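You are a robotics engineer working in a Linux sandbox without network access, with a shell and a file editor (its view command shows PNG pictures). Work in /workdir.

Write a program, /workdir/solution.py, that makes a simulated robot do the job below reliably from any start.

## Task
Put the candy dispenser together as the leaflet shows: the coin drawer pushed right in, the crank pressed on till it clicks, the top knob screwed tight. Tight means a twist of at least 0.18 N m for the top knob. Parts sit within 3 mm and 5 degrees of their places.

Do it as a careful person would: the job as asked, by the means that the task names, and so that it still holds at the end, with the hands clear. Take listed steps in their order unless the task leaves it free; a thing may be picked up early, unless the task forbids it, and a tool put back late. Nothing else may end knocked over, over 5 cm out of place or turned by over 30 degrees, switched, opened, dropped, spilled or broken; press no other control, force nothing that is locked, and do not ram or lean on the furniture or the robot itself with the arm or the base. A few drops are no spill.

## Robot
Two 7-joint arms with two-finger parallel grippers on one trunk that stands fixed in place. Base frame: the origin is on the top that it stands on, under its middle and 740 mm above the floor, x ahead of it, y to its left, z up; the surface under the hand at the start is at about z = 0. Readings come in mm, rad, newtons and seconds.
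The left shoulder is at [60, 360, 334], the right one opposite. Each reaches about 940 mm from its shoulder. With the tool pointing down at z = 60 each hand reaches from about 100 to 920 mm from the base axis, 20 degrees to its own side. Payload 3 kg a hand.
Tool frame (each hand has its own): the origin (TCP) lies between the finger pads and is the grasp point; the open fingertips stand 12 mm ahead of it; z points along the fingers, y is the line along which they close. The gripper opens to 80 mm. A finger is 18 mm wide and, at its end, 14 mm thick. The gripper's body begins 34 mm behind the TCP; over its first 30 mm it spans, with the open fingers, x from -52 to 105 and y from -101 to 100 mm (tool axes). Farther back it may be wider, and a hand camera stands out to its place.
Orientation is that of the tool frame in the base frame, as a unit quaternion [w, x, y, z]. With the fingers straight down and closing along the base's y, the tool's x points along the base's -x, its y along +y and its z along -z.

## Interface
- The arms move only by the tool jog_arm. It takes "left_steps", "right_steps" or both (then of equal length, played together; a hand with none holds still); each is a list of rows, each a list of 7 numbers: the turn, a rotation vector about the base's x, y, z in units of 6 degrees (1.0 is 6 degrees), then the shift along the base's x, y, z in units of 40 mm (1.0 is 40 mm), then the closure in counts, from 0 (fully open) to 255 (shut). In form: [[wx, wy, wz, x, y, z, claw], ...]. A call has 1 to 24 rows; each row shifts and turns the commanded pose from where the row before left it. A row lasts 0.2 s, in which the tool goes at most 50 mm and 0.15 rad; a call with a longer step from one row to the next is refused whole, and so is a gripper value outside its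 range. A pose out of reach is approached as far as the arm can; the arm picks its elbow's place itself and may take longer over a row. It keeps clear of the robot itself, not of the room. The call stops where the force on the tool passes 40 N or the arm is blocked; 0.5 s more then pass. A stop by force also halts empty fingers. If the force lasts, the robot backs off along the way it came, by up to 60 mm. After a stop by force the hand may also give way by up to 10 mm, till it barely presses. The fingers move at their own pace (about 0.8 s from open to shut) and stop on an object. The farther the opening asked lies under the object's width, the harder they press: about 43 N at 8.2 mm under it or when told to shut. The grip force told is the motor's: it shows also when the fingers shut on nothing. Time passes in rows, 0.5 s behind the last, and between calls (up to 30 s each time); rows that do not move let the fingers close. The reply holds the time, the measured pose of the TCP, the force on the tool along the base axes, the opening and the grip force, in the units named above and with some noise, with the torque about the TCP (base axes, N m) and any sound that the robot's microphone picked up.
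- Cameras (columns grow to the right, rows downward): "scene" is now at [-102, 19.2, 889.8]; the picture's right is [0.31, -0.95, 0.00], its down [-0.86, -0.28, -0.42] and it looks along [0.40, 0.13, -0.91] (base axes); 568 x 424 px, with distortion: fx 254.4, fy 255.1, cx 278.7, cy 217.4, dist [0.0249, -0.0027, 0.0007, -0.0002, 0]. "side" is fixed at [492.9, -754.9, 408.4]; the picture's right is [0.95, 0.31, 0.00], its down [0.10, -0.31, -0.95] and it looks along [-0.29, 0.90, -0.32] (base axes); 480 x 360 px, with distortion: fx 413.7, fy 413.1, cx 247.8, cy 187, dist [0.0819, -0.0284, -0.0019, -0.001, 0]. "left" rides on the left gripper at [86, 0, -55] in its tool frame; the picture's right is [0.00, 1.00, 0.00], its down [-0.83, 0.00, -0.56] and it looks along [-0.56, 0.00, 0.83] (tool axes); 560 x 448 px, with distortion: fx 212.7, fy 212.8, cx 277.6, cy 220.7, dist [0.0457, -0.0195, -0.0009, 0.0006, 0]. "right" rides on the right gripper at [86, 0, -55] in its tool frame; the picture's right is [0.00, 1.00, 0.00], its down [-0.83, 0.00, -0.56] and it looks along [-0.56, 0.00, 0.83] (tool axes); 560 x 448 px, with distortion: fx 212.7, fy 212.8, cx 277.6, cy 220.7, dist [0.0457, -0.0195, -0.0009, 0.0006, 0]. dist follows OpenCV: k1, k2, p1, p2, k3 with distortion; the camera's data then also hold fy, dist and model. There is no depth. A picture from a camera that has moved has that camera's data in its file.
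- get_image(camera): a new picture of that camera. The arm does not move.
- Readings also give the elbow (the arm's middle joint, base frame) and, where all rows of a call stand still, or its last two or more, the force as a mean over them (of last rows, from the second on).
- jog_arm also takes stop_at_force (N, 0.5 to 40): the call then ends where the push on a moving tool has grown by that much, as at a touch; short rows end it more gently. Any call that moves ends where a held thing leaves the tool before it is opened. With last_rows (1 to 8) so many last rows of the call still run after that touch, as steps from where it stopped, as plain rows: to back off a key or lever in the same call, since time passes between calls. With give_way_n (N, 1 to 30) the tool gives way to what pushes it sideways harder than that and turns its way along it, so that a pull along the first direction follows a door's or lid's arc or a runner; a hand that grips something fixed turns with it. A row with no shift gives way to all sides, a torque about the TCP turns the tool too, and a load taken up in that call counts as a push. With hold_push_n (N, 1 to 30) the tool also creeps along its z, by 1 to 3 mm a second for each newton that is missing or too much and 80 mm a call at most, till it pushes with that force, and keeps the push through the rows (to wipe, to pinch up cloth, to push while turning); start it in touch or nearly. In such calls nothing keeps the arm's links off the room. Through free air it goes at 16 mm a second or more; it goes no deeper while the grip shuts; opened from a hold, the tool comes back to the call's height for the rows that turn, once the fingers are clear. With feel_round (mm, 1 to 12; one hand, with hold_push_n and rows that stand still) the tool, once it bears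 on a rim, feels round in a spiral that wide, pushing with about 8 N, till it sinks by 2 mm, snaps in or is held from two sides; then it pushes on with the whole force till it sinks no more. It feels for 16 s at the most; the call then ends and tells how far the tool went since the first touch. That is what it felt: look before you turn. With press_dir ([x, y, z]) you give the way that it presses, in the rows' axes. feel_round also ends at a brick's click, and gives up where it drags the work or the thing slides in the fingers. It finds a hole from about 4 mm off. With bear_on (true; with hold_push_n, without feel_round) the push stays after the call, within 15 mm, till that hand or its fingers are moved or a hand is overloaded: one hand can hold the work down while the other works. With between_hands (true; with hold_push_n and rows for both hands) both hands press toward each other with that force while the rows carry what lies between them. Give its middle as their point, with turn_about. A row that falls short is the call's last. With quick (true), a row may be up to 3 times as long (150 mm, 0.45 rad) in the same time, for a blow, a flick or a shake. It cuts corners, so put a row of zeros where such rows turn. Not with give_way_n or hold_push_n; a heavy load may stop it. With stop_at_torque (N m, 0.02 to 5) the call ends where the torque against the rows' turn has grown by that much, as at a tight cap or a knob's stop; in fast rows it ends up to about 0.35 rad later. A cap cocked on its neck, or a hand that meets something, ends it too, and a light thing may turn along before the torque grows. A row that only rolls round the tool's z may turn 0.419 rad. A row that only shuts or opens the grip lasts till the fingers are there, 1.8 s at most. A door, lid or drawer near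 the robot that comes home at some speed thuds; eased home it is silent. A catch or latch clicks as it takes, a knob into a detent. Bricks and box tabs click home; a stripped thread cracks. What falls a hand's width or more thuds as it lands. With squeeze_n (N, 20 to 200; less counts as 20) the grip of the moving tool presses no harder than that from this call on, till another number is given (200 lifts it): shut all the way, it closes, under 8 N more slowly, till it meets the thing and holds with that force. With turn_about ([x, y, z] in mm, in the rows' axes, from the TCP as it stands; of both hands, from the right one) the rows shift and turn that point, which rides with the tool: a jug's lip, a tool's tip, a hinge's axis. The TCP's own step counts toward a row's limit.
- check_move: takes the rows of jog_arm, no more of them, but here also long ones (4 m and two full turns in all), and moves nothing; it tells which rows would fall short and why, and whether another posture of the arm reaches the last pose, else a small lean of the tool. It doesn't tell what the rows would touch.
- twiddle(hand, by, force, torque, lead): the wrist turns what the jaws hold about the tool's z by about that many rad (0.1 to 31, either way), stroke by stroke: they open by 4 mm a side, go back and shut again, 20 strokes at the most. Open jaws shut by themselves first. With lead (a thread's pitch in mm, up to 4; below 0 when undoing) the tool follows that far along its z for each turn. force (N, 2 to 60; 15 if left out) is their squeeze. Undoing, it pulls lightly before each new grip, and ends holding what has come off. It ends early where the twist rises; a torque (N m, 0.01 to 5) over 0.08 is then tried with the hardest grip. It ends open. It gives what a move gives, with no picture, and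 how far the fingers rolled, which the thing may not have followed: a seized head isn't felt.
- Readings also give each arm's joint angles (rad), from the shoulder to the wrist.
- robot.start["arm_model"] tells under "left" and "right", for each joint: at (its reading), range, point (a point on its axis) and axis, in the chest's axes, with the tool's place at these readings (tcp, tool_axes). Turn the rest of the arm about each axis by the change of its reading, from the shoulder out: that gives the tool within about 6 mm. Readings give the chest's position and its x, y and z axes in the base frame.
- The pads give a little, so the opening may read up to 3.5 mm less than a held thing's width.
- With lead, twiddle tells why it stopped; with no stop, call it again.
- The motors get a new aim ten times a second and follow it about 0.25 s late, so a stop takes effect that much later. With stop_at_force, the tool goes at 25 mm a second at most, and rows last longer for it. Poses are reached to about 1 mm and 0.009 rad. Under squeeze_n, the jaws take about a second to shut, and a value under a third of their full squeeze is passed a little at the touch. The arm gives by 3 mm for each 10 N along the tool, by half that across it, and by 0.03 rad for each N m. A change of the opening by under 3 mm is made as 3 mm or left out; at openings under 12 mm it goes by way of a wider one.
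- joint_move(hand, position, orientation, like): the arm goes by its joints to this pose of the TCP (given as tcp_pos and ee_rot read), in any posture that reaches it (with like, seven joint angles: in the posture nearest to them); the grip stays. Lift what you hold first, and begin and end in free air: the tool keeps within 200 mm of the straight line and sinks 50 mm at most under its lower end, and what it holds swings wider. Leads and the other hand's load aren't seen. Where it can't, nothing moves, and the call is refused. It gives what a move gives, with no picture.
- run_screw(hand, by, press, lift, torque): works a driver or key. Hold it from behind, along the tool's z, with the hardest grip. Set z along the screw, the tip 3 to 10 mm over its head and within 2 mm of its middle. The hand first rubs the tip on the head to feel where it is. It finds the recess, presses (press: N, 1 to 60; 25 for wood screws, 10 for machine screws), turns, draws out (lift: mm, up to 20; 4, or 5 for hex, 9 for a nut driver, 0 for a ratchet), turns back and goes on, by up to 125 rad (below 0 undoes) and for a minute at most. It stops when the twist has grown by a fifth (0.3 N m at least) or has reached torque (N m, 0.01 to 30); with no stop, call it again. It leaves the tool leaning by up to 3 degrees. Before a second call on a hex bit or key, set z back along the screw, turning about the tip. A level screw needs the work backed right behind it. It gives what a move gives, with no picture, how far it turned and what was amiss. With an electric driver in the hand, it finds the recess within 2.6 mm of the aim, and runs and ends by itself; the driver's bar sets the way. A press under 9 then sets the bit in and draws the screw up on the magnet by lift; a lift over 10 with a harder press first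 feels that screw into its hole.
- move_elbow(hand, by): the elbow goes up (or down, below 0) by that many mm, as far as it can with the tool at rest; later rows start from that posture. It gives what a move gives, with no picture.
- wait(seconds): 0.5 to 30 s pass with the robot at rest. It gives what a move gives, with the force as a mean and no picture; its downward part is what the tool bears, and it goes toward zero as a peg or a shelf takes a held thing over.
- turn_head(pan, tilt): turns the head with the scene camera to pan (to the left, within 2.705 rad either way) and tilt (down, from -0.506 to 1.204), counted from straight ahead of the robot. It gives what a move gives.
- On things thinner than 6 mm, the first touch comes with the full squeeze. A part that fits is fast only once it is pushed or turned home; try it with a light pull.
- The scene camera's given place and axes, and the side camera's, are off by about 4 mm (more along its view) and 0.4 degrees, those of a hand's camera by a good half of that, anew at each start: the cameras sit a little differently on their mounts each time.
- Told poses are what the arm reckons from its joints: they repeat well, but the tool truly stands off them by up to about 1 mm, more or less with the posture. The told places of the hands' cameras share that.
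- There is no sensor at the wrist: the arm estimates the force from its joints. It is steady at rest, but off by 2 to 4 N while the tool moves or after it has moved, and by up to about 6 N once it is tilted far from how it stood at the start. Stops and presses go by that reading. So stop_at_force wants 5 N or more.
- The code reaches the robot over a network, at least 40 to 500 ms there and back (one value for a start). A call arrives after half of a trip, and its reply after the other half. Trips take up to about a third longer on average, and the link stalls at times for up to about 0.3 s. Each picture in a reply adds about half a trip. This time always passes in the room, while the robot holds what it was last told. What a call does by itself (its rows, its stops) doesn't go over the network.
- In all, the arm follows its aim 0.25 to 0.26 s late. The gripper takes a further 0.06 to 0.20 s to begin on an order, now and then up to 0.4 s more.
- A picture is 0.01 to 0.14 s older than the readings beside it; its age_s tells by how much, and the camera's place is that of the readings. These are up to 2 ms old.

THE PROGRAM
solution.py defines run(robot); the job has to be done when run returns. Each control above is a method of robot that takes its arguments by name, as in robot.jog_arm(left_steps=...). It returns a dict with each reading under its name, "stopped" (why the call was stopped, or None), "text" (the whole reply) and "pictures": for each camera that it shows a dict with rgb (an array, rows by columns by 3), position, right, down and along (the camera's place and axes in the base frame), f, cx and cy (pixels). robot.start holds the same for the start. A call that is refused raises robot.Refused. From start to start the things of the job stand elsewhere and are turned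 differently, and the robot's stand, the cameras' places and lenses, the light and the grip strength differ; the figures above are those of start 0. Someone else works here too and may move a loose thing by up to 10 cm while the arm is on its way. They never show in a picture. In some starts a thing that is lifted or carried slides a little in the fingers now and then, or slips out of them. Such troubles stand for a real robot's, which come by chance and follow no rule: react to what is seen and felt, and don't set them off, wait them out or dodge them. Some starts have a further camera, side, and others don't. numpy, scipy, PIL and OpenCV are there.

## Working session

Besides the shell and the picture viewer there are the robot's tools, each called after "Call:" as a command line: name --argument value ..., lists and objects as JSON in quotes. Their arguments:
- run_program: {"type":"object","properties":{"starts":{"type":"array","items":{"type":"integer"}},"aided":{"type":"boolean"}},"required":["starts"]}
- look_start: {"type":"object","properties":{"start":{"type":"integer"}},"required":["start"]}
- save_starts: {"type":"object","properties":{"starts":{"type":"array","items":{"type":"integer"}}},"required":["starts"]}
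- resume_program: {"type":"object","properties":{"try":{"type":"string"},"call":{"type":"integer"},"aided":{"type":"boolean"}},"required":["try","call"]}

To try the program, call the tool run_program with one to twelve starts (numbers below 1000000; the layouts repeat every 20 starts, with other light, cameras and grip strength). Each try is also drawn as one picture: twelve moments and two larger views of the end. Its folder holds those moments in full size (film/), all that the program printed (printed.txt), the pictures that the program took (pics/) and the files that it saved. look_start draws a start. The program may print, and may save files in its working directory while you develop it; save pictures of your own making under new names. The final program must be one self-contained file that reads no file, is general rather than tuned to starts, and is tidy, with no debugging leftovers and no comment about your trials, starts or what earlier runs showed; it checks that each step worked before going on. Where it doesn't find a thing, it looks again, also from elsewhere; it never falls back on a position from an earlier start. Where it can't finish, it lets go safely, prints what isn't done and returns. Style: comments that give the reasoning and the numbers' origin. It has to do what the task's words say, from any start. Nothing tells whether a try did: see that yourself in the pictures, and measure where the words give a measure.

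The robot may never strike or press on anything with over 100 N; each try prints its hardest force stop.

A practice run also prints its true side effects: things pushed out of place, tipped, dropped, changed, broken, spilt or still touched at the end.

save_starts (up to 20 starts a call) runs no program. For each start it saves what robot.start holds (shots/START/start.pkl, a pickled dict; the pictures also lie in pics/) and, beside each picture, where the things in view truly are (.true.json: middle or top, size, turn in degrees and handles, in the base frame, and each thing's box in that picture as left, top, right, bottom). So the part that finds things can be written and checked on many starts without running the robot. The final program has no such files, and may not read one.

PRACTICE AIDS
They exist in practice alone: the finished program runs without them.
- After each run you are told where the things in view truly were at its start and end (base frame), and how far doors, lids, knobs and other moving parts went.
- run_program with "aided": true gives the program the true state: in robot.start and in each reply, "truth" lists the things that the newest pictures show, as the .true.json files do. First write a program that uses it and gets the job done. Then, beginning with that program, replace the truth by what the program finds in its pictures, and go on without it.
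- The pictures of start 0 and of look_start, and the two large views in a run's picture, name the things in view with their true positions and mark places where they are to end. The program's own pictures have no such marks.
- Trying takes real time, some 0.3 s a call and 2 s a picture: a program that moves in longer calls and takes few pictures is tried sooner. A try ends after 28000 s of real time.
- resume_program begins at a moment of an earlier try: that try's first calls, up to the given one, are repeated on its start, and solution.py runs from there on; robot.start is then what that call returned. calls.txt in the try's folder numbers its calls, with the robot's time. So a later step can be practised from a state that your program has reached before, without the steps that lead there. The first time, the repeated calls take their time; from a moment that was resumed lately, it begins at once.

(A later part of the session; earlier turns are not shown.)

```bash
cd /workdir && cat src/30_arms.py src/40_motion.py
```

```text
# ---------------------------------------------------------------------------
# The arms' geometry and the room that they have
# ---------------------------------------------------------------------------

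class Chain:
    """An arm's joints. Every method takes many postures at once."""

    # Balls that cover the links, measured in pictures of the arm: the joint at whose
    # point they are anchored, their offsets along the axes of two joints, their radius.
    LINKS = (
        [(1, 1, side, 2, 0, 60) for side in (-72, 0, 72)]                  # shoulder
        + [(1, 2, out, 2, 0, 60) for out in (100, 190, 280)]               # upper arm
        + [(3, 3, side, 2, 0, 60) for side in (-55, 55)]                   # elbow
        + [(5, 4, -back, 5, 0, 60) for back in (380, 300, 220)]            # forearm
        + [(5, 4, -back, 5, side, size) for back, size in ((140, 42), (70, 46), (0, 54)) for side in (-72, 0, 72)]
        + [(6, 6, -back, 5, 0, 52) for back in (75, 120)])                 # wrist
    SHOULDER, UPPER, WRIST = slice(0, 3), slice(0, 11), slice(17, None)
    SIZES = np.array([link[-1] for link in LINKS], float)

    def __init__(self, start, hand):
        model = start["arm_model"][hand]
        chest = pose(start["chest position"], np.array(start["chest axes"], float).T)
        self.rest = np.array(model["at"], float)
        self.low, self.high = np.array(model["range"], float).T
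        self.points = carry(chest, model["point"])
        self.axes = unit(np.array(model["axis"], float) @ chest[:3, :3].T)
        self.tool = chest @ pose(model["tcp"], Rotation.from_matrix(np.array(model["tool_axes"]).T).as_matrix())
        self.sense = np.sign(self.axes[0, 2])   # the two arms count their rolling joints in opposite senses
        self.cross = np.array([[[0, -z, y], [z, 0, -x], [-y, x, 0]] for x, y, z in self.axes])

    def frames(self, joints):
        """The tool's poses, and a point and the direction of each joint's axis."""
        change = np.atleast_2d(joints) - self.rest
        count = len(change)
        rotation, shift = np.broadcast_to(np.eye(3), (count, 3, 3)), np.zeros((count, 3))
        points, axes = np.empty((count, 7, 3)), np.empty((count, 7, 3))
        for j, cross in enumerate(self.cross):
            points[:, j], axes[:, j] = rotation @ self.points[j] + shift, rotation @ self.axes[j]
            angle = change[:, j, None, None]
            rotation = rotation @ (np.eye(3) + np.sin(angle) * cross + (1 - np.cos(angle)) * (cross @ cross))
            shift = points[:, j] - rotation @ self.points[j]
        tools = np.zeros((count, 4, 4))
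        tools[:, :3, :3], tools[:, :3, 3] = rotation @ self.tool[:3, :3], rotation @ self.tool[:3, 3] + shift
        tools[:, 3, 3] = 1.0
        return tools, points, axes

    def solve(self, goals, joints, rounds, ease=0.0):
        """Joints that reach the goals with the least motion, as jog_arm finds them.

        Also gives what is left of the way and how freely the tool can move there.
        With `ease`, the spare freedom is used to keep the joints off their limits.
        """
        lever = 300.0   # mm that count as much as a radian
        for step in range(rounds + 1):
            tools, points, axes = self.frames(joints)
            swing = goals[..., :3, :3] @ tools[:, :3, :3].transpose(0, 2, 1)
            sine = (swing - swing.transpose(0, 2, 1))[:, [2, 0, 1], [1, 2, 0]] / 2
            angle = np.arctan2(np.linalg.norm(sine, axis=1), (np.trace(swing, axis1=1, axis2=2) - 1) / 2)
            error = np.concatenate([(goals[..., :3, 3] - tools[:, :3, 3]) / lever, angle[:, None] * unit(sine + 1e-8)], 1)
            size = np.linalg.norm(error, axis=1)
            columns = np.concatenate([np.cross(axes, tools[:, None, :3, 3] - points) / lever, axes], 2)
            square = columns.transpose(0, 2, 1) @ columns
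            if step == rounds:
                return joints, size, np.sqrt(np.maximum(np.linalg.eigvalsh(square)[:, 0], 0.0))
            share = (2 * joints - self.low - self.high) / (self.high - self.low)
            drift = -ease * share ** 3 * (step < rounds - 4)
            error = error * np.minimum(1.0, 0.5 / np.maximum(size, 1e-9))[:, None] - (drift[:, None] @ columns)[:, 0]
            move = (columns @ np.linalg.solve(square + 1e-3 * np.eye(6), error[..., None]))[..., 0]
            joints = np.clip(joints + move + drift, self.low, self.high)

    def balls(self, joints):
        _, points, axes = self.frames(joints)
        axes[:, ::2] *= self.sense
        return np.stack([points[:, anchor] + first * axes[:, i] + second * axes[:, j]
                         for anchor, i, first, j, second, _ in self.LINKS], 1)

    def seeds(self, position):
        """Postures to start a search from: the elbow up or to either side, the wrist every way."""
        towards = self.sense * bearing(position - self.points[1])
        return np.clip([[towards + elbow, 0.4, -elbow, 2.0, roll, bend, twist]
                        for elbow in (-0.9, 0.0, 0.9)
                        for roll, bend in ((0.0, 1.0), (1.6, 1.3), (-1.6, 1.3))
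                        for twist in (-2.4, 0.8)], self.low, self.high)


def hand_balls(gap):
    """Balls that cover the hand (rows of x, y, z, radius in the tool frame); the first six are the fingers."""
    return np.array(
        [(0, side * (gap / 2 + y), z, 10) for y, z in ((7, 2), (14, -12), (19, -27)) for side in (-1, 1)]
        + [(0, y, -52, 24) for y in np.linspace(-84, 84, 7)] + [(0, y, -80, 33) for y in np.linspace(-70, 70, 5)]
        + [(-40, -8, -56, 17), (-40, 8, -56, 17), (-38, 0, -84, 22)]      # the plate on its back
        + [(90, -9, -64, 21), (90, 9, -64, 21), (58, 0, -82, 24)]         # the camera on its bracket
        + [(0, 0, -135, 48), (58, 0, -142, 34), (-58, 0, -142, 34)], float)


def block(frame, half=(0.0, 0.0), radius=0.0, top=0.0, middle=(0.0, 0.0)):
    """An upright box with rounded corners that stands on the table: a row for `room_left`."""
    x, y, _ = carry(frame, [*middle, 0.0])
    return x, y, bearing(frame[:3, 0]), *half, radius, top


def room_left(centres, radii, blocks, enough=80.0):
    """The least distance from any of the balls (last axis but one) to any of the blocks, unless that is ample."""
    least = np.full(centres.shape[:-1], 1e3)
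    xs, ys, lowest = centres[..., 0].copy(), centres[..., 1].copy(), centres[..., 2] - radii
    for x, y, angle, half_x, half_y, radius, top in blocks:
        reach = enough + np.max(radii) + radius + math.hypot(half_x, half_y)
        near = np.nonzero((lowest < top + 60.0) & (np.abs(xs - x) < reach) & (np.abs(ys - y) < reach))
        cos, sin, east, north, above = math.cos(angle), math.sin(angle), xs[near] - x, ys[near] - y, centres[..., 2][near] - top
        long, wide = np.abs(cos * east + sin * north) - half_x, np.abs(cos * north - sin * east) - half_y
        beside = np.hypot(np.maximum(long, 0.0), np.maximum(wide, 0.0)) + np.minimum(np.maximum(long, wide), 0.0) - radius
        distance = np.hypot(np.maximum(beside, 0.0), np.maximum(above, 0.0)) + np.minimum(np.maximum(beside, above), 0.0)
        least[near] = np.minimum(least[near], distance)
    return (least - radii).min(-1)


def ball_gap(centres, radii, others, other_radii):
    """The least distance between two sets of balls."""
    square = ((centres ** 2).sum(-1)[..., :, None] + (others ** 2).sum(-1)[..., None, :]
              - 2 * centres @ np.swapaxes(others, -1, -2))
    return (np.sqrt(np.maximum(square, 0.0)) - radii[:, None] - other_radii).min((-1, -2))


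def robot_blocks(chains):
    """The camera mast (foot, plate and the pole that leans back) and the arms' feet and columns."""
    origin = pose()
    blocks = [block(origin, radius=60, top=50), block(origin, (100, 35), 2, 112, (-25, 0))]
    blocks += [block(origin, radius=32, top=z, middle=(25 - 0.21 * z, 0)) for z in (250, 400, 550, 700, 950)]
    for chain in chains:
        foot = pose(chain.points[0])
        blocks += [block(foot, radius=57, top=330), block(foot, (55, 75), 20, 60, (-80, 0))]
        blocks += [block(foot, (30, 0), radius, top, (-30, 0)) for radius, top in ((72, 45), (66, 90), (60, 140))]
    return blocks


def shunned_balls(chains):
    """What the robot keeps its hands out of round the arms' feet, as check_move tells it to about 2 mm."""
    feet = [chain.points[0] for chain in chains]
    balls = np.array([(foot[0] + ahead, foot[1] - inward * np.sign(foot[1]), z, radius) for foot in feet
                      for ahead, inward, z, radius in ((5, 6, 67, 97), (5, 6, 119, 93), (0, 0, 225, 86), (-79, -6, 71, 93))])
    return balls[:, :3], balls[:, 3]


def behind_blocks(points, eye, blocks):
    """Which of the points any of the blocks holds or hides from `eye`."""
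    hidden = np.zeros(len(points), bool)
    for x, y, angle, half_x, half_y, radius, top in blocks:
        to_block = inverse(pose([x, y, 0.0], spin(angle)))
        local, source = carry(to_block, points), carry(to_block, eye)
        if half_x or half_y:
            corner = np.array([half_x + radius, half_y + radius, top])
            hidden |= behind_box(local, source, -corner, corner)
        else:
            hidden |= behind_drum(local, source, radius, 0.0, top)
    return hidden


# ---------------------------------------------------------------------------
# Planning and making moves
# ---------------------------------------------------------------------------

SAFE_HEIGHT = 320.0   # nothing on the table, the finished dispenser included, is higher than 290 mm

# mm a row of 0.2 s. A touch at 10 mm/s jolts with up to 40 N, so nothing is met faster.
FAST, BRISK, SLOW, CREEP = 42.0, 24.0, 8.0, 1.5
NO_LOAD = np.zeros((0, 4))


def sample_ways(ways):
    """Poses along ways that have equally many corners: an array of ways by poses."""
    corners = np.array(ways)
    samples = [corners[:, 0]]
    for start, end in zip(corners.swapaxes(0, 1), corners.swapaxes(0, 1)[1:]):
        shift, swing = (end - start)[:, :3, 3], turn_vector(end[:, :3, :3] @ start[:, :3, :3].swapaxes(1, 2))
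        count = math.ceil(max(np.linalg.norm(shift, axis=1).max() / 45.0, np.linalg.norm(swing, axis=1).max() / 0.3, 0.1))
        for share in np.arange(1, count + 1) / count:
            samples.append(start.copy())
            samples[-1][:, :3, 3] += share * shift
            samples[-1][:, :3, :3] = turn(share * swing) @ start[:, :3, :3]
    return np.stack(samples, 1)


def place_balls(tools, balls):
    return tools[..., None, :3, 3] + balls[:, :3] @ np.swapaxes(tools[..., :3, :3], -1, -2)


def load_balls(name, frame):
    """The balls that cover a part at that pose."""
    balls = PARTS[name].balls
    return np.column_stack([carry(frame, balls[:, :3]), balls[:, 3]])


def overhead(tool, load=NO_LOAD):
    """The pose straight above at which the hand and its load clear everything on the table."""
    balls = np.concatenate([hand_balls(80.0), load])
    lowest = (carry(tool, balls[:, :3])[:, 2] - balls[:, 3]).min()
    return shifted(tool, max(SAFE_HEIGHT - lowest, 0.0) * UP)


class Plan:
    """A way for an arm, with the postures along it. `index` tells which of the ways offered it is."""

    def __init__(self, arm, index, way, path, cost):
        self.arm, self.index, self.way, self.path, self.cost = arm, index, way, path, cost
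        self.grip = self.twin = self.goal = None   # what the way is for; set by whoever offered it


class Arm:
    def __init__(self, rig, name):
        self.rig, self.name = rig, name
        self.chain = Chain(rig.reply, name)
        self.parkings = self.find_parkings()
        self.mount = MOUNT
        self.set_gap(self.gap)
        self.holds, self.held = None, None   # the name of what it holds, and that thing's pose in the tool frame
        self.width, self.came_from = 0.0, None   # the opening with which that was taken, and where it lay
        self.way_back = []                   # poses that lead back to free air, should a step fail
        self.barred = []                     # postures that the robot would not go to in the present step

    def reading(self, key):
        return np.array(self.rig.reply[f"{self.name}_{key}"], float)

    @property
    def tool(self):
        return pose(self.reading("tcp_pos"), Rotation.from_quat(np.roll(self.reading("ee_rot"), -1)).as_matrix())

    @property
    def joints(self):
        return self.reading("joint angles")

    @property
    def gap(self):
        return float(self.reading("finger_gap"))

    @property
    def force(self):
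        return self.reading("wrist_force")

    @property
    def load(self):
        return load_balls(self.holds, self.held) if self.holds in PARTS else NO_LOAD

    @property
    def aloft(self):
        return apart(self.tool, overhead(self.tool, self.load))[0] < 25.0

    @property
    def other(self):
        return next(arm for arm in self.rig.arms if arm is not self)

    def balls(self, joints=None):
        """The centres and radii of the balls that cover the arm, its hand and its load, in one posture or many."""
        joints = self.joints if joints is None else joints
        hand = np.concatenate([hand_balls(self.gap), self.load])
        centres = np.concatenate([self.chain.balls(joints), place_balls(self.chain.frames(joints)[0], hand)], 1)
        return centres.reshape(-1, 3), np.tile(np.concatenate([Chain.SIZES, hand[:, 3]]), len(centres))

    def room_from(self, postures, centres, radii):
        """For each of the postures, how far it is from these balls."""
        own, sizes = self.balls(postures)
        return ball_gap(own.reshape(len(postures), -1, 3), sizes[:len(sizes) // len(postures)], centres, radii)

    # The margins below allow for the coarse balls and for things being known to about 5 mm.

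    def hand_room(self, tools, gap, load, blocks):
        """How much room the hand has at these poses."""
        hand = np.concatenate([hand_balls(gap), load])
        centres = place_balls(tools, hand)
        margin = np.full(len(hand), 7.0)
        margin[:6] = margin[len(hand) - len(load):] = 3.0
        leeway = min(max(self.rig.setbacks - 2, 0), 5)   # a part that fell against something leaves less
        body = slice(6, len(hand) - len(load))
        over_table = (centres[..., body, 2] - hand[body, 3]).min(-1)
        return np.min([room_left(centres, hand[:, 3] + margin - leeway, blocks), 10.0 * over_table,
                       room_left(centres, hand[:, 3] + 3.0, self.rig.fixed)], 0)

    def berth(self, tools, gap):
        """How far the hand stays out of what the robot shuns. It gives the fingertips 5 mm more."""
        hand = hand_balls(gap)[:-3]
        return ball_gap(place_balls(tools, hand), hand[:, 3] + 5.0 * (np.arange(len(hand)) < 2), *self.rig.shunned)

    def link_room(self, joints, gap, load, blocks, other):
        """How much room the links have in these postures, and the hand against the links of both arms."""
        links, sizes = self.chain.balls(joints), Chain.SIZES
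        hand = np.concatenate([hand_balls(gap), load])
        centres = place_balls(self.chain.frames(joints)[0], hand)
        moving, wrist = slice(Chain.SHOULDER.stop, None), Chain.WRIST
        return np.min([
            room_left(links[:, moving], sizes[moving] + 12.0, blocks),
            room_left(links[:, 6:], sizes[6:] + 5.0, self.rig.fixed),
            (links[..., 2] - sizes).min(1) - 15.0,
            ball_gap(centres, hand[:, 3], links[:, Chain.UPPER], sizes[Chain.UPPER]) - 8.0,
            ball_gap(links[:, wrist], sizes[wrist], links[:, Chain.SHOULDER], sizes[Chain.SHOULDER]) - 5.0,
            ball_gap(np.concatenate([links, centres], 1), np.concatenate([sizes, hand[:, 3]]), *other) - 15.0], 0)

    def plans(self, ways, gap, load, blocks, other, tall=(), here=False):
        """Those of the ways that the arm can follow, the best first; with `here`, from its present posture.

        The whole arm keeps off `blocks` and the balls `other`; only the hand may come close to `tall`.
        """
        if not len(ways):
            return []
        poses = sample_ways(ways)
        hand_room, berth = self.hand_room(poses, gap, load, blocks).min(1), self.berth(poses, gap).min(1)
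        blocks = blocks + list(tall)
        open_ways = np.flatnonzero((hand_room >= 0) & (berth > -2.0))
        if not len(open_ways):
            return []
        seeds = [self.joints[None] if here else np.vstack([self.joints, self.chain.seeds(poses[k, -1, :3, 3])])
                 for k in open_ways]
        index = np.repeat(open_ways, [len(group) for group in seeds])
        joints = np.concatenate(seeds)
        # The posture is chosen where the way is deepest, and followed back to the beginning.
        order = list(range(poses.shape[1]))
        if not here:
            deepest = int(np.argmin(poses[open_ways[0], :, 2, 3]))
            joints = self.chain.solve(poses[index, deepest], joints, 24, ease=0.15)[0]
            for step in order[deepest::-1]:
                joints = self.chain.solve(poses[index, step], joints, 2)[0]
        path, room = np.zeros((len(index), 0, 7)), hand_room[index]
        slack, freedom = np.full(len(index), 9.0), np.full(len(index), 9.0)
        for step in order:
            joints, error, free = self.chain.solve(poses[index, step], joints, 2)
            slack = np.minimum(slack, np.minimum(joints - self.chain.low, self.chain.high - joints).min(1))
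            freedom = np.minimum(freedom, free)
            room = np.minimum(room, self.link_room(joints, gap, load, blocks, other))
            keep = (error < 0.01) & (slack > 0.06) & (freedom > 0.07) & (room >= 0)
            path = np.concatenate([path, joints[:, None]], 1)
            index, path, joints, slack, freedom, room = (
                item[keep] for item in (index, path, joints, slack, freedom, room))
            if not len(index):
                return []
        cost = (2.0 * np.maximum(1 - room / 30.0, 0) ** 2 + 3.0 * np.maximum(1 - slack / 0.45, 0) ** 2
                + 3.0 * np.maximum(1 - freedom / 0.25, 0) ** 2 + 0.08 * np.linalg.norm(path[:, 0] - self.joints, axis=1)
                + np.maximum(10.0 - berth[index], 0.0) ** 2 / 20.0)
        found = []
        for k in np.argsort(cost):
            known = any(plan.index == index[k] and np.abs(plan.path[0] - path[k, 0]).max() < 0.6 for plan in found)
            if not known and not self.is_barred(path[k]):
                found.append(Plan(self, int(index[k]), ways[index[k]], path[k], float(cost[k])))
        return found

    def is_barred(self, path):
        return any(np.abs(path[-1] - joints).max() < 0.25 for joints in self.barred)

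    def row(self, shift=(0.0, 0.0, 0.0), swing=(0.0, 0.0, 0.0)):
        return [*(np.array(swing) / (6 * DEG)).tolist(), *(np.array(shift) / 40.0).tolist(), self.claw]

    def rows(self, start, end, pace):
        shift, swing = end[:3, 3] - start[:3, 3], turn_vector(end[:3, :3] @ start[:3, :3].T)
        count = max(1, math.ceil(max(np.linalg.norm(shift) / pace,
                                     np.linalg.norm(swing) / min(0.14, max(pace / 250.0, 0.02)))))
        return [self.row(shift / count, swing / count)] * count

    def jog(self, rows, **options):
        """Play the rows; tells why they were stopped, or None."""
        for first in range(0, len(rows), 24):
            self.rig.call("jog_arm", **{f"{self.name}_steps": rows[first:first + 24]}, **options)
            if self.rig.reply["stopped"]:
                break
        return self.rig.reply["stopped"]

    def follow(self, *goals, pace=FAST, rest=0, gently=0.0):
        """Go through the poses on straight lines, slowly for the first `gently` mm.

        `rest` rows at the end let the arm come to rest.
        """
        rows, start = [], self.tool
        if gently:
            start = between(start, goals[0], min(gently / max(apart(start, goals[0])[0], 1.0), 1.0))
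            rows = self.rows(self.tool, start, SLOW)
        for goal in goals:
            rows += self.rows(start, goal, pace) + [self.row()]   # a still row keeps the corner from being cut
            start = goal
        stopped = self.jog(rows[:-1] + [self.row()] * rest)
        distance, angle = apart(self.tool, start)
        if stopped or distance > 12.0 or angle > 0.1:
            raise Trouble(f"the {self.name} hand did not get where it was sent")

    def advance(self, goal, **options):
        """Go on to a pose, and remember the way back."""
        if apart(self.tool, goal)[0] > 5.0:
            self.way_back.insert(0, self.tool)
            self.follow(goal, **options)

    def settle(self, goal, pace=SLOW):
        """Go to a pose as exactly as the joints' friction allows."""
        self.follow(goal, pace=pace, rest=2)
        owed = np.zeros(3)   # the corrections that the hand has not followed
        for _ in range(3):
            if np.all(np.less(apart(self.tool, goal), (0.6, 0.006))):
                break
            self.follow(goal, pace=pace, rest=2)
            owed += (goal - self.tool)[:3, 3]
            if np.linalg.norm(owed) > 1.8:   # it bears on something, and would jump once that is gone
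                self.jog([self.row(-owed)])
                break

    def feel(self, shift, force, pace):
        """Creep by `shift` till something is met; tells whether it was."""
        return bool(self.jog(self.rows(pose(), pose(shift), pace) + [self.row()], stop_at_force=force))

    def creep(self, goal, force=6.0, pace=CREEP):
        """Creep to a pose; gives how far short of it something was met, or 0.

        The force reading wavers by 4 N, so a touch counts only once it comes twice at the same place.
        """
        short = math.inf
        for _ in range(5):
            if not self.feel(goal[:3, 3] - self.tool[:3, 3], force, pace):
                return 0.0
            before, short = short, apart(self.tool, goal)[0]
            if before - short < 1.0:
                break
        return short

    def set_gap(self, gap):
        """The opening to take on during the next move."""
        self.claw = float(np.clip(255.0 * (1 - gap / 80.0), 0.0, 255.0))

    def grip(self, gap):
        self.set_gap(gap)
        self.jog([self.row()])

    def seize(self, name, width):
        """Shut the jaws on a thing of that width; tells whether they did. The pads give by up to 3.5 mm."""
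        self.grip(0.0)
        if max(width - 5.0, 1.5) < self.gap < width + 3.0:
            self.holds, self.width = name, self.gap
        return self.holds == name

    def relax(self, way):
        """Ease a push that way. The arm is springy, and would jump ahead as the jaws open."""
        self.jog([self.row()] * 4, hold_push_n=4.0, press_dir=way.tolist())

    def release(self):
        self.holds = None
        self.grip(self.gap + 18.0)

    def postures(self, goals):
        """The postures that the arm will pass when it follows these poses."""
        path = [self.joints[None]]
        for goal in sample_ways([[self.tool, *goals]])[0]:
            path.append(self.chain.solve(goal, path[-1], 2)[0])
        return np.concatenate(path)

    def back_off(self):
        """Go back the way that the hand came, and up till it clears everything."""
        way = self.way_back + [overhead((self.way_back or [self.tool])[-1], self.load)]
        if max(apart(self.tool, stop)[0] for stop in way) > 5.0:
            self.rig.make_room(self, self.postures(way))
            legs = list(zip([self.tool, *way], way))
            try:
                self.follow(*way, gently=24.0)
            finally:   # should it stop on the way, what lies behind it is not gone again
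                detours = [sum(apart(self.tool, end)[0] for end in leg) - apart(*leg)[0] for leg in legs]
                self.way_back = way[np.argmin(detours):]
        self.way_back = []

    def can_follow(self, goals):
        """Whether the robot itself expects to get along these poses."""
        poses = [self.tool, *goals]
        rows = [self.row(end[:3, 3] - start[:3, 3], turn_vector(end[:3, :3] @ start[:3, :3].T))
                for start, end in zip(poses, poses[1:])]
        return "would fall short" not in self.rig.robot.check_move(**{f"{self.name}_steps": rows})["text"]

    def free_room(self, joints):
        """How much room the whole arm has in these postures."""
        tools, blocks = self.chain.frames(joints)[0], self.rig.blocks()
        return np.min([self.hand_room(tools, self.gap, self.load, blocks), self.berth(tools, self.gap) + 12.0,
                       self.link_room(joints, self.gap, self.load, blocks, self.other.balls())], 0)

    def routes(self, goal, count=120, spread=0.7):
        """Postures to pass on the way to `goal` such that the arm keeps well clear of everything, the best first."""
        start = self.joints
        random = np.random.default_rng(0).normal(size=(count, 7)) * np.linspace(0.0, spread, count)[:, None]
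        vias = np.clip((start + goal) / 2 + random, self.chain.low + 0.2, self.chain.high - 0.2)
        share = np.linspace(0.0, 1.0, 14)[:, None]
        paths = np.concatenate([start + share * (vias[:, None] - start), goal + share[::-1] * (vias[:, None] - goal)], 1)
        room = self.free_room(paths.reshape(-1, 7)).reshape(len(vias), -1)
        tools = self.chain.frames(paths.reshape(-1, 7))[0][:, :3, 3].reshape(len(vias), -1, 3)
        # Near its ends the way needs no more room than they have themselves.
        wanted = np.minimum(np.minimum(room[0, 0] + 150 * np.abs(paths - start).max(2),
                                       room[0, -1] + 150 * np.abs(paths - goal).max(2)) - 3.0, 22.0)
        ends = tools[0, [0, -1]]
        within = (tools > np.minimum(ends.min(0), [150, -650, 330]) - 40) & (tools < np.maximum(ends.max(0), [700, 650, 750]) + 40)
        length = np.linalg.norm(vias - start, axis=1) + np.linalg.norm(vias - goal, axis=1)
        good = np.flatnonzero((room >= wanted).all(1) & within.all((1, 2)))
        return [vias[k] if k else None for k in good[np.argsort(length[good])]]

    def swing(self, goal):
        """Go straight in the joints. joint_move allows only so much of an arc, and finds some postures only from near by."""
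        tools = self.chain.frames(self.joints + np.linspace(0.0, 1.0, 11)[:, None] * (goal - self.joints))[0]
        places = tools[:, :3, 3]
        chord = places[0] + np.linspace(0.0, 1.0, 11)[:, None] * (places[-1] - places[0])
        halve = np.linalg.norm(places - chord, axis=1).max() > 150.0 or places[:, 2].min() < chord[:, 2].min() - 35.0
        try:
            if not halve:
                self.rig.call("joint_move", hand=self.name, position=places[-1].tolist(), like=goal.tolist(),
                              orientation=np.roll(Rotation.from_matrix(tools[-1, :3, :3]).as_quat(), 1).tolist())
        except self.rig.robot.Refused:
            halve = np.abs(self.joints - goal).max() > 0.25
            if not halve:
                raise
        if halve:
            self.swing((self.joints + goal) / 2)
            self.swing(goal)
        elif self.rig.reply["stopped"] or np.abs(self.joints - goal).max() > 0.5:
            raise Trouble(f"the {self.name} arm did not get where it was sent")

    def travel(self, goal):
        """Go to a posture through free air; tells whether that was possible."""
        for attempt in range(4):
            if np.abs(self.joints - goal).max() < 0.02:
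                return True
            routes = self.routes(goal) or self.routes(goal, 900, 1.1)
            if len(routes) <= attempt:
                return False
            try:
                if routes[attempt] is not None:
                    self.swing(routes[attempt])
                self.swing(goal)
                return True
            except self.rig.robot.Refused:
                log("refused", self.name, self.joints, routes[attempt], goal, str(__import__("sys").exc_info()[1])[:200])  #DBG
                continue   # the robot's own check is stricter in places: take another route
        return False

    def find_parkings(self):
        """Postures that hold the hand high beside the work, with the shoulder turned every way."""
        side = np.sign(self.chain.points[0, 1])
        goal = tool_pose([290.0, side * 640.0, 470.0], -side * 130 * DEG)
        turns = np.linspace(-2.4, 2.4, 13)
        seeds = np.array([[first, -0.5 * math.cos(first + 0.9), -0.9 - first, 2.3, 0.0, 1.3, 0.0] for first in turns])
        joints, error, _ = self.chain.solve(goal, np.clip(seeds, self.chain.low, self.chain.high), 30)
        slack = np.minimum(joints - self.chain.low, self.chain.high - joints).min(1)
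        return joints[(error < 0.01) & (slack > 0.2)]

    def look(self):
        view = View(self.rig.picture(self.name), self.tool @ self.mount, self.tool, self.gap)
        return view.past(np.column_stack(self.other.balls()))

    def past_load(self, view):
        """The view with what the hand holds counted as being in the way."""
        return view.past(load_balls(self.holds, view.tool @ self.held)) if self.holds in PARTS else view
```

```bash
cd /workdir && cat src/50_rig.py src/60_survey.py
```

```text
class Rig:
    """The robot, and what it knows of the table."""

    def __init__(self, robot):
        self.robot, self.reply = robot, robot.start
        self.arms = [Arm(self, hand) for hand in HANDS]
        self.fixed = robot_blocks([arm.chain for arm in self.arms])
        self.shunned = shunned_balls([arm.chain for arm in self.arms])
        self.table = None   # the corners of its top
        self.places = {}    # the poses of the base, the leaflet and the loose parts
        self.built = []     # the parts that have been put on the base
        self.missing = {}   # things that must be found anew, should a step fail, and where to look first
        self.ruled_out = []   # the places at which a close look did not show what is being sought
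        self.sounds = ""
        self.setbacks = 0   # in the present step
        self.random = np.random.default_rng(0)

    def call(self, name, **arguments):
        self.reply = getattr(self.robot, name)(**arguments)
        self.sounds += " ".join(line for line in self.reply["text"].splitlines() if line.startswith("heard"))
        for arm in self.arms:
            told = f"{arm.name} hand): the held thing left" in self.reply["text"]
            if arm.holds and (told or arm.gap < arm.width / 2):
                self.missing[arm.holds], arm.holds = arm.tool[:3, 3], None
                raise Trouble("it slipped out of the fingers")

    def clicked(self):
        return "snap" in self.sounds or "click" in self.sounds

    def picture(self, camera):
        return self.robot.get_image(camera=camera)["pictures"][camera]

    def on_table(self, points, margin):
        return depth_within(self.table, points) > margin

    def base_blocks(self, frame):
        blocks = [block(frame, (48, 48), 9, 100), block(frame, radius=54, top=135), block(frame, radius=7, top=270),
                  block(frame, (12, 30), 2, 95, (74, 0))]   # the drawer's handle and the crank
        if "globe" in self.built:
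            blocks += [block(frame, radius=62, top=205), block(frame, radius=47, top=245),
                       block(frame, radius=15, top=285)]
        return blocks

    def blocks_of(self, name):
        frame = self.places[name]
        if name == "base":
            return self.base_blocks(frame)
        if name == "leaflet":   # 420 x 193 x 265 mm; its face leans back from its front edge
            steps = (0, 16, 32, 53, 106, 159, 212, 265)
            return [block(frame, (210, 96.5 - 0.264 * low), 0, high, (0, 0.264 * low)) for low, high in zip(steps, steps[1:])]
        balls = load_balls(name, frame)
        middle = (balls[:, :2].min(0) + balls[:, :2].max(0)) / 2
        radius = (np.linalg.norm(balls[:, :2] - middle, axis=1) + balls[:, 3]).max()
        return [block(pose([*middle, 0.0]), radius=radius, top=(balls[:, 2] + balls[:, 3]).max())]

    def blocks(self, near=()):
        """What stands on the table, but for the things in `near`. Till the tall ones are found, they may be anywhere."""
        rows = [row for name in self.places if name not in near for row in self.blocks_of(name)]
        if "base" not in self.places or "leaflet" not in self.places:
            rows.append(block(pose([430.0, 0.0, 0.0]), (290, 750), 0, 270))
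        return rows

    def plans(self, ways, arms=None, **options):
        """Plans for either arm, the best first. The other arm is taken to get out of the way as far as it can."""
        found = []
        for arm in arms or self.arms:
            shoulder = arm.other.chain.points[1]
            for plan in arm.plans(ways, other=(shoulder[None], np.array([75.0])), **options):
                centres, radii = arm.balls(plan.path)
                near = np.linalg.norm(centres - shoulder, axis=1) < radii + 230.0
                room = arm.other.room_from(arm.other.parkings, centres[near], radii[near]).max() if near.any() else 99.0
                plan.cost += max(45.0 - room, 0.0) ** 2 / 200.0
                found += [plan] * bool(room > 17.0)
        return sorted(found, key=lambda plan: plan.cost)

    def make_room(self, arm, path):
        """Get the other arm out of the way of these postures; tells whether it is."""
        other, swept = arm.other, arm.balls(path)
        if other.room_from(other.joints[None], *swept)[0] < 60.0 and other.aloft:
            rooms = other.room_from(other.parkings, *swept)
            for k in np.argsort(5 * np.abs(other.parkings - other.joints).max(1) - np.minimum(rooms, 60.0))[:3]:
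                if rooms[k] > 15.0 and other.travel(other.parkings[k]):
                    break
        return other.room_from(other.joints[None], *swept)[0] > 15.0

    def bring(self, arm, goal):
        """Bring an arm to a posture, if need be after the other has made room for its swing."""
        swing = arm.joints + np.linspace(0.0, 1.0, 12)[:, None] * (goal - arm.joints)
        return arm.travel(goal) or (self.make_room(arm, swing) and arm.travel(goal))

    def begin(self, plans):
        """Bring an arm to the beginning of the best of the plans that can be carried out.

        After a setback the choice is shaken up, so that the same thing is not tried over and over.
        """
        plans = sorted(plans, key=lambda plan: plan.cost + 0.7 * self.setbacks * self.random.random())
        for plan in itertools.islice((plan for plan in plans if not plan.arm.is_barred(plan.path)), 10):
            if self.make_room(plan.arm, plan.path) and self.bring(plan.arm, plan.path[0]) and plan.arm.can_follow(plan.way):
                return plan
            log("barred", plan.arm.name, plan.way[-1][:3, 3], plan.path[0], dump=plan)  #DBG
            plan.arm.barred.append(plan.path[-1])
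        raise Trouble("no arm can get there")

    def park(self, arm):
        return any(arm.travel(arm.parkings[k]) for k in np.argsort(np.abs(arm.parkings - arm.joints).max(1))[:3])


# ---------------------------------------------------------------------------
# Looking over the table
# ---------------------------------------------------------------------------

EYE_HEIGHT = 445.0   # from here a hand's camera covers about 900 x 550 mm, at 2 mm a pixel
FIRST_VIEWS = ((380.0, -470.0), (380.0, 470.0), (380.0, 150.0), (380.0, -150.0))
FURTHER_VIEWS = ((230.0, -190.0), (230.0, 190.0), (560.0, 300.0), (560.0, -300.0), (200.0, 600.0), (200.0, -600.0))


def title_of(name):
    return PARTS[name].title if name in PARTS else name


def view_from(rig, place, heading=math.pi, height=EYE_HEIGHT):
    """A picture straight down from above `place`, clearest towards `heading`; None if no arm gets there."""
    eye = np.array([*place[:2], height])
    offsets = np.array([0, 1, -1, 2, -2, 3, -3, 4, -4, 6]) * 30 * DEG
    tools = [tool_pose([0.0, 0.0, 0.0], heading + offset, 34 * DEG) for offset in offsets]   # the camera's own slant
    tools = [shifted(tool, eye - (tool @ MOUNT)[:3, 3]) for tool in tools]
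    plans = rig.plans([[overhead(tool), tool] for tool in tools],
                      [arm for arm in rig.arms if not arm.holds], gap=80.0, load=NO_LOAD, blocks=rig.blocks())
    for plan in plans:
        plan.cost += 0.6 * abs(offsets[plan.index]) + 0.002 * np.linalg.norm((plan.arm.chain.points[1] - eye)[:2])
    try:
        plan = rig.begin(plans)
    except Trouble:
        return None
    arm = plan.arm
    if np.linalg.norm((arm.other.tool[:3, 3] - eye)[:2]) < 480.0:
        rig.park(arm.other)
    arm.grip(80.0)
    arm.advance(plan.way[1], rest=2)
    view = arm.look()
    arm.back_off()
    return view


def square_up(rig, views, guess):
    """The base's pose from a rough place, but for which of its sides is the front."""
    if "dome" in rig.built:   # by then its turn no longer matters
        return fit(views, topped_edges, pose(guess[:3, 3], rig.places["base"][:3, :3]), [8.0, 8.0, 0.0, 0.0, 0.0, 0.0])
    fits = [fit(views, square_edges, pose(guess[:3, 3], spin(angle * DEG)), [15.0, 15.0, 0.0, 0.0, 0.0, 0.2],
                reach=(14, 9, 6, 4, 2.5, 1.5, 1.5)) for angle in (0, 22, 45, 67)]
    return max(fits, key=lambda found: found.support)


def redness(views, side):
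    """How red that side of the base is where the front has its chrome plate; None if it does not show."""
    points = carry(side, [(57.0, y, z) for y in range(-20, 21, 5) for z in range(42, 86, 5)])
    red = seen = 0.0
    for view in views:
        pixels = view.pixels(points)
        weight = np.maximum(unit(view.eye - points) @ side[:3, 0] - 0.1, 0.0) * view.inside(pixels) * ~view.hidden(points)
        red += (weight * view.sample(pixels[None], colour_kinds(view)["red"])[0]).mean()
        seen += weight.mean()
    return red / seen if seen > 0.05 else None


def find_front(rig, views):
    """Turn the base's frame to its front, the one side that is not red. Sides that do not show are looked at."""
    sides = [rig.places["base"] @ twin for twin in spins(4)]
    looked = []
    while True:
        reds = [redness(views, side) for side in sides]
        unseen = [k for k, red in enumerate(reds) if red is None]
        fronts = [k for k, red in enumerate(reds) if red is not None and red < 0.5] or unseen
        log("front", reds)  #DBG
        if len(fronts) == 1:
            rig.places["base"] = sides[fronts[0]]
            return
        # The side away from the robot is the easier one to get before.
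        left = sorted(set(fronts) - set(looked), key=lambda k: -sides[k][0, 0])
        if not left:
            raise Trouble("the base's front does not show")
        looked.append(left[0])
        view = view_from(rig, carry(sides[left[0]], 190.0 * AHEAD), bearing(-sides[left[0]][:3, 0]))
        views = views + [view] * (view is not None)


def middle_of(name, frame):
    return load_balls(name, frame)[:, :3].mean(0) * [1.0, 1.0, 0.0]


def locate(rig, views, names, jostled=(), bounds=WORKSPACE):
    """Note the places of those things that show clearly. Gives the best guesses for the others.

    The `jostled` parts are looked for near their known places only, which they keep unless they show elsewhere.
    """
    maps = Maps(views, bounds, rig.table)
    maps.hide(rig.fixed)
    if rig.table is None:
        rig.table = maps.table()
    sought = [name for name in PATTERNS if name in names or name in jostled]
    maps.hide([row for name in rig.places if name not in sought for row in rig.blocks_of(name)])
    allowed = rig.on_table(maps.cells, 10.0) & (room_left(maps.cells[..., None, :], np.zeros(1), rig.fixed) > 15.0)
    for place in rig.ruled_out:
        allowed &= np.linalg.norm(maps.cells - place, axis=-1) > 30.0
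    doubts = {}
    for name in sought:
        covered = name == "base" and "wheel" in rig.built
        near = name in names or np.linalg.norm(maps.cells - middle_of(name, rig.places[name]), axis=-1) < 80.0
        found = maps.find([TOPPED if "dome" in rig.built else STACKED] if covered else PATTERNS[name], allowed & near)
        log("find", name, found.support, at=(name, found.frame))  #DBG
        if found.support < CLEAR[name] and name in names:
            doubts[name] = found.frame
            continue
        if name in names or found.support >= CLEAR[name] and has_moved(name, rig.places[name], found.frame):
            rig.places[name] = square_up(rig, views, found.frame).frame if name == "base" else found.frame
        maps.hide(rig.blocks_of(name))
    return doubts


def search(rig, names, first, jostled=()):
    """Find these things from above the places `first`; then from above the best guesses, and from all over the table.

    Gives the best guesses for those that do not show clearly even then.
    """
    views, visited, doubts = [], [], dict.fromkeys(names)
    further = [place for place in FIRST_VIEWS + FURTHER_VIEWS if place not in first]
    next_places = list(first)
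    while doubts and next_places:
        visited += next_places
        views += [view for view in (view_from(rig, place) for place in next_places) if view]
        doubts = locate(rig, views, list(doubts), jostled) if views else doubts
        guesses = [tuple(frame[:2, 3]) for frame in doubts.values() if frame is not None and len(visited) < 16]
        guesses = [place for place in guesses if min(math.dist(place, other) for other in visited) > 70.0]
        next_places, further = (guesses[:1], further) if guesses else (further[:2], further[2:])
    if "base" in names and "base" not in doubts and "dome" not in rig.built:
        find_front(rig, views)
    return doubts


def measure_lying(name, views, guess):
    """The pose of a part on the table: only its place and its turn about the upright are open."""
    rest, edges = resting(guess), PARTS[name].edges
    to_part = inverse(rest)
    turns = 0.2 if len(PARTS[name].twins) < 24 or is_askew(name, guess) else 0.0
    found = best_fit(views, lambda eye, up: edges(carry(to_part, eye), rest[2, :3]).placed(rest), guess @ to_part,
                     [6.0, 6.0, 0.02, 0.0, 0.0, turns], reach=(9, 6, 4, 2.5, 1.5, 1.5))
    return Fit(found.frame @ rest, found.support, found.count)


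def slants(tilts, step):
    """The turns that lean a thing by each of the tilts, in ways about `step` apart all round (both in degrees)."""
    return [spin(heading) @ turn(tilt * ASIDE) for tilt in np.array(tilts) * DEG
            for heading in np.linspace(0.0, 2 * math.pi, max(1, round(360 / step * math.sin(tilt))), endpoint=False)]


def fit_globe(views, middle):
    """The globe's pose near that place, whichever way it lies; None if it does not show."""
    # On its foot, the middle of its sphere is 47 mm high; on any other side, 58 to 60 mm.
    standing, lying = (best_fit(views, lambda eye, up: ball(np.zeros(3), GLOBE_RADIUS, eye, DARK), pose(middle + height * UP),
                                [8.0, 8.0, 0.7, 0.0, 0.0, 0.0], reach=(14, 9, 6, 4, 2.5, 1.5)) for height in (47.2, 59.0))
    fits = [fit(views, fallen_globe_edges, lying.frame @ pose(rotation=axis), [0.0, 0.0, 0.0, 0.05, 0.05, 0.0], (4,), 5.0)
            for axis in slants(range(30, 181, 10), 10)]
    fits = [fit(views, fallen_globe_edges, found.frame, [1.0, 1.0, 1.0, 0.1, 0.1, 0.0], (4, 2.5, 1.5, 1.5), 5.0)
            for found in [standing, *sorted(fits, key=lambda found: -found.support)[:20]]]
    best = max(fits, key=lambda found: found.support)
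    log("axis", len(views), standing.support, lying.support, fits[0].support, sorted({(round(f.support, 2), round(tilt_of(f.frame) / DEG / 5) * 5, round(bearing(f.frame[:3, 2]) / DEG / 5) * 5) for f in fits})[::-1][:6])  #DBG
    if max(standing.support, lying.support) < 0.2:
        return None
    if best is fits[0]:
        return pose(best.frame[:3, 3] * [1.0, 1.0, 0.0])
    return tipped_globe(best.frame[:3, 3], bearing(best.frame[:3, 2]), tilt_of(best.frame))


def fit_fallen(name, views, guess):
    """The pose of any other part near the guess; None if it does not show. It lies as usual unless it clearly does not."""
    part, middle = PARTS[name], middle_of(name, guess)
    if name == "knob":   # too small to lean on anything, it may lie on its two rims, on its head's side or on its top
        fits = [measure_lying(name, views, grounded(name, middle, slant)) for slant in slants((66, 90, 180), 24)]
    else:
        turns, span = {"drawer": (0.15, 360), "crank": (0.15, 360), "wheel": (0.15, 120), "guard": (0.15, 120)}.get(name, (0.0, 1))
        fits = [fit(views, part.edges, grounded(name, middle, slant @ spin(angle * DEG)), [6.0, 6.0, 6.0, 0.15, 0.15, turns], (8, 4))
                for slant in slants(range(0, 91 if name == "crank" else 73, 18), 18) for angle in range(0, span, 20)]
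        fits = [fit(views, part.edges, found.frame, [3.0, 3.0, 3.0, 0.1, 0.1, turns])
                for found in sorted(fits, key=lambda found: -found.support)[:20]]
    usual = measure_lying(name, views, guess)
    best = max([usual] + [found for found in fits if carry(found.frame, HULLS[name])[:, 2].min() > -2.5],
               key=lambda found: found.support + 0.12 * (found is usual))
    log("fallen", name, len(views), usual.support, sorted({(round(f.support, 2), round(tilt_of(f.frame) / DEG / 5) * 5) for f in fits})[::-1][:6])  #DBG
    return best.frame if best.support > 0.25 else None


def measure_fallen(rig, name):
    """Look at a part from close by all round: after a fall it may lie on any side, or lean on something."""
    guess = rig.places[name]
    middle = middle_of(name, guess)
    views = [view_from(rig, middle - 95.0 * level(heading), heading, 275.0) for heading in np.arange(4) * 90 * DEG]
    views = [view for view in views if view]
    frame = fit_globe(views, middle) if name == "globe" else fit_fallen(name, views, guess)
    if frame is None:
        del rig.places[name]
        rig.ruled_out.append(middle)
        raise Trouble(f"the {title_of(name)} does not show from close by")
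    rig.places[name] = frame
    log("lies", name, round(tilt_of(frame) / DEG), _S["T"].get(name, {}).get("tilt"), at=(name, frame))  #DBG


def find_again(rig, name):
    """Find a thing anew, and the parts that it may have knocked against. Repeated setbacks call for more views."""
    place, fell = rig.missing[name][:2], name not in rig.places or is_askew(name, rig.places[name])
    jostled = [other for other in rig.places
               if other in PARTS and other != name and math.dist(rig.places[other][:2, 3], place) < 350.0]
    doubts = search(rig, [name], [tuple(place), *FIRST_VIEWS * (rig.setbacks % 3 == 0 < rig.setbacks)], jostled)
    if doubts and (name == "base" or doubts[name] is None):
        raise Trouble(f"the {title_of(name)} is not to be found")
    rig.places |= doubts
    if name in PARTS and (fell or doubts or rig.setbacks > 1 or name == "globe"):
        measure_fallen(rig, name)
    del rig.missing[name]


def has_moved(name, before, now):
    """Whether two poses of a part differ by more than those found by its pattern do."""
    distance = math.dist(middle_of(name, before), middle_of(name, now))
    if name == "globe" or is_askew(name, before):   # these match their patterns only vaguely
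        return distance > 26.0
    return distance > 14.0 or all(apart(before @ twin, now)[1] > 0.35 for twin in PARTS[name].twins)


def check_place(rig, view, name):
    """See that neither the part has been moved, nor a tall one into the hand's way. Tells whether the part shows."""
    bounds = rig.places[name][:2, 3] + np.array([[-190.0], [190.0]])
    near = [other for other in {name, "globe"} & set(rig.places) if apart(rig.places[other], rig.places[name])[0] < 300.0]
    before = dict(rig.places)
    doubts = locate(rig, [view], near, bounds=bounds)
    moved = [other for other in near if has_moved(other, before[other], rig.places[other])]
    rig.places = before | {other: rig.places[other] for other in moved}
    if moved:
        raise Trouble(f"the {title_of(moved[0])} has been moved")
    return name not in doubts


def measure_base(rig, views):
    """The base's pose from close views."""
    edges, turns = (topped_edges, 0.0) if "dome" in rig.built else (base_edges, 0.1)
    spread, reach = [5.0, 5.0, 0.7, 0.0, 0.0, turns], (9, 6, 4, 2.5, 1.5, 1.5)
    found = fit(views, edges, rig.places["base"], spread, reach)
    if found.support < 0.45:
        found = best_fit(views, edges, rig.places["base"], spread, apart_by=7.0, reach=reach)
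    log("base", found.support, found.count, at=("base", found.frame))  #DBG
    if found.support < 0.25 or found.count < 40:
        rig.missing["base"] = rig.places["base"][:3, 3]
        raise Trouble("the base is not where it was")
    rig.places["base"] = shifted(found.frame, -found.frame[2, 3] * UP)   # its height is known better than it is seen
    return rig.places["base"]


def survey(rig):
    """Find out where the hands' cameras truly sit, and where everything is."""
    for arm in rig.arms:
        arm.mount = true_mount(rig.reply["pictures"][arm.name], arm.gap).frame
    for arm in rig.arms:
        arm.follow(shifted(overhead(arm.tool), 70.0 * UP))
    for name in search(rig, list(PATTERNS), FIRST_VIEWS):
        raise Trouble(f"the {title_of(name)} is not to be found")
```

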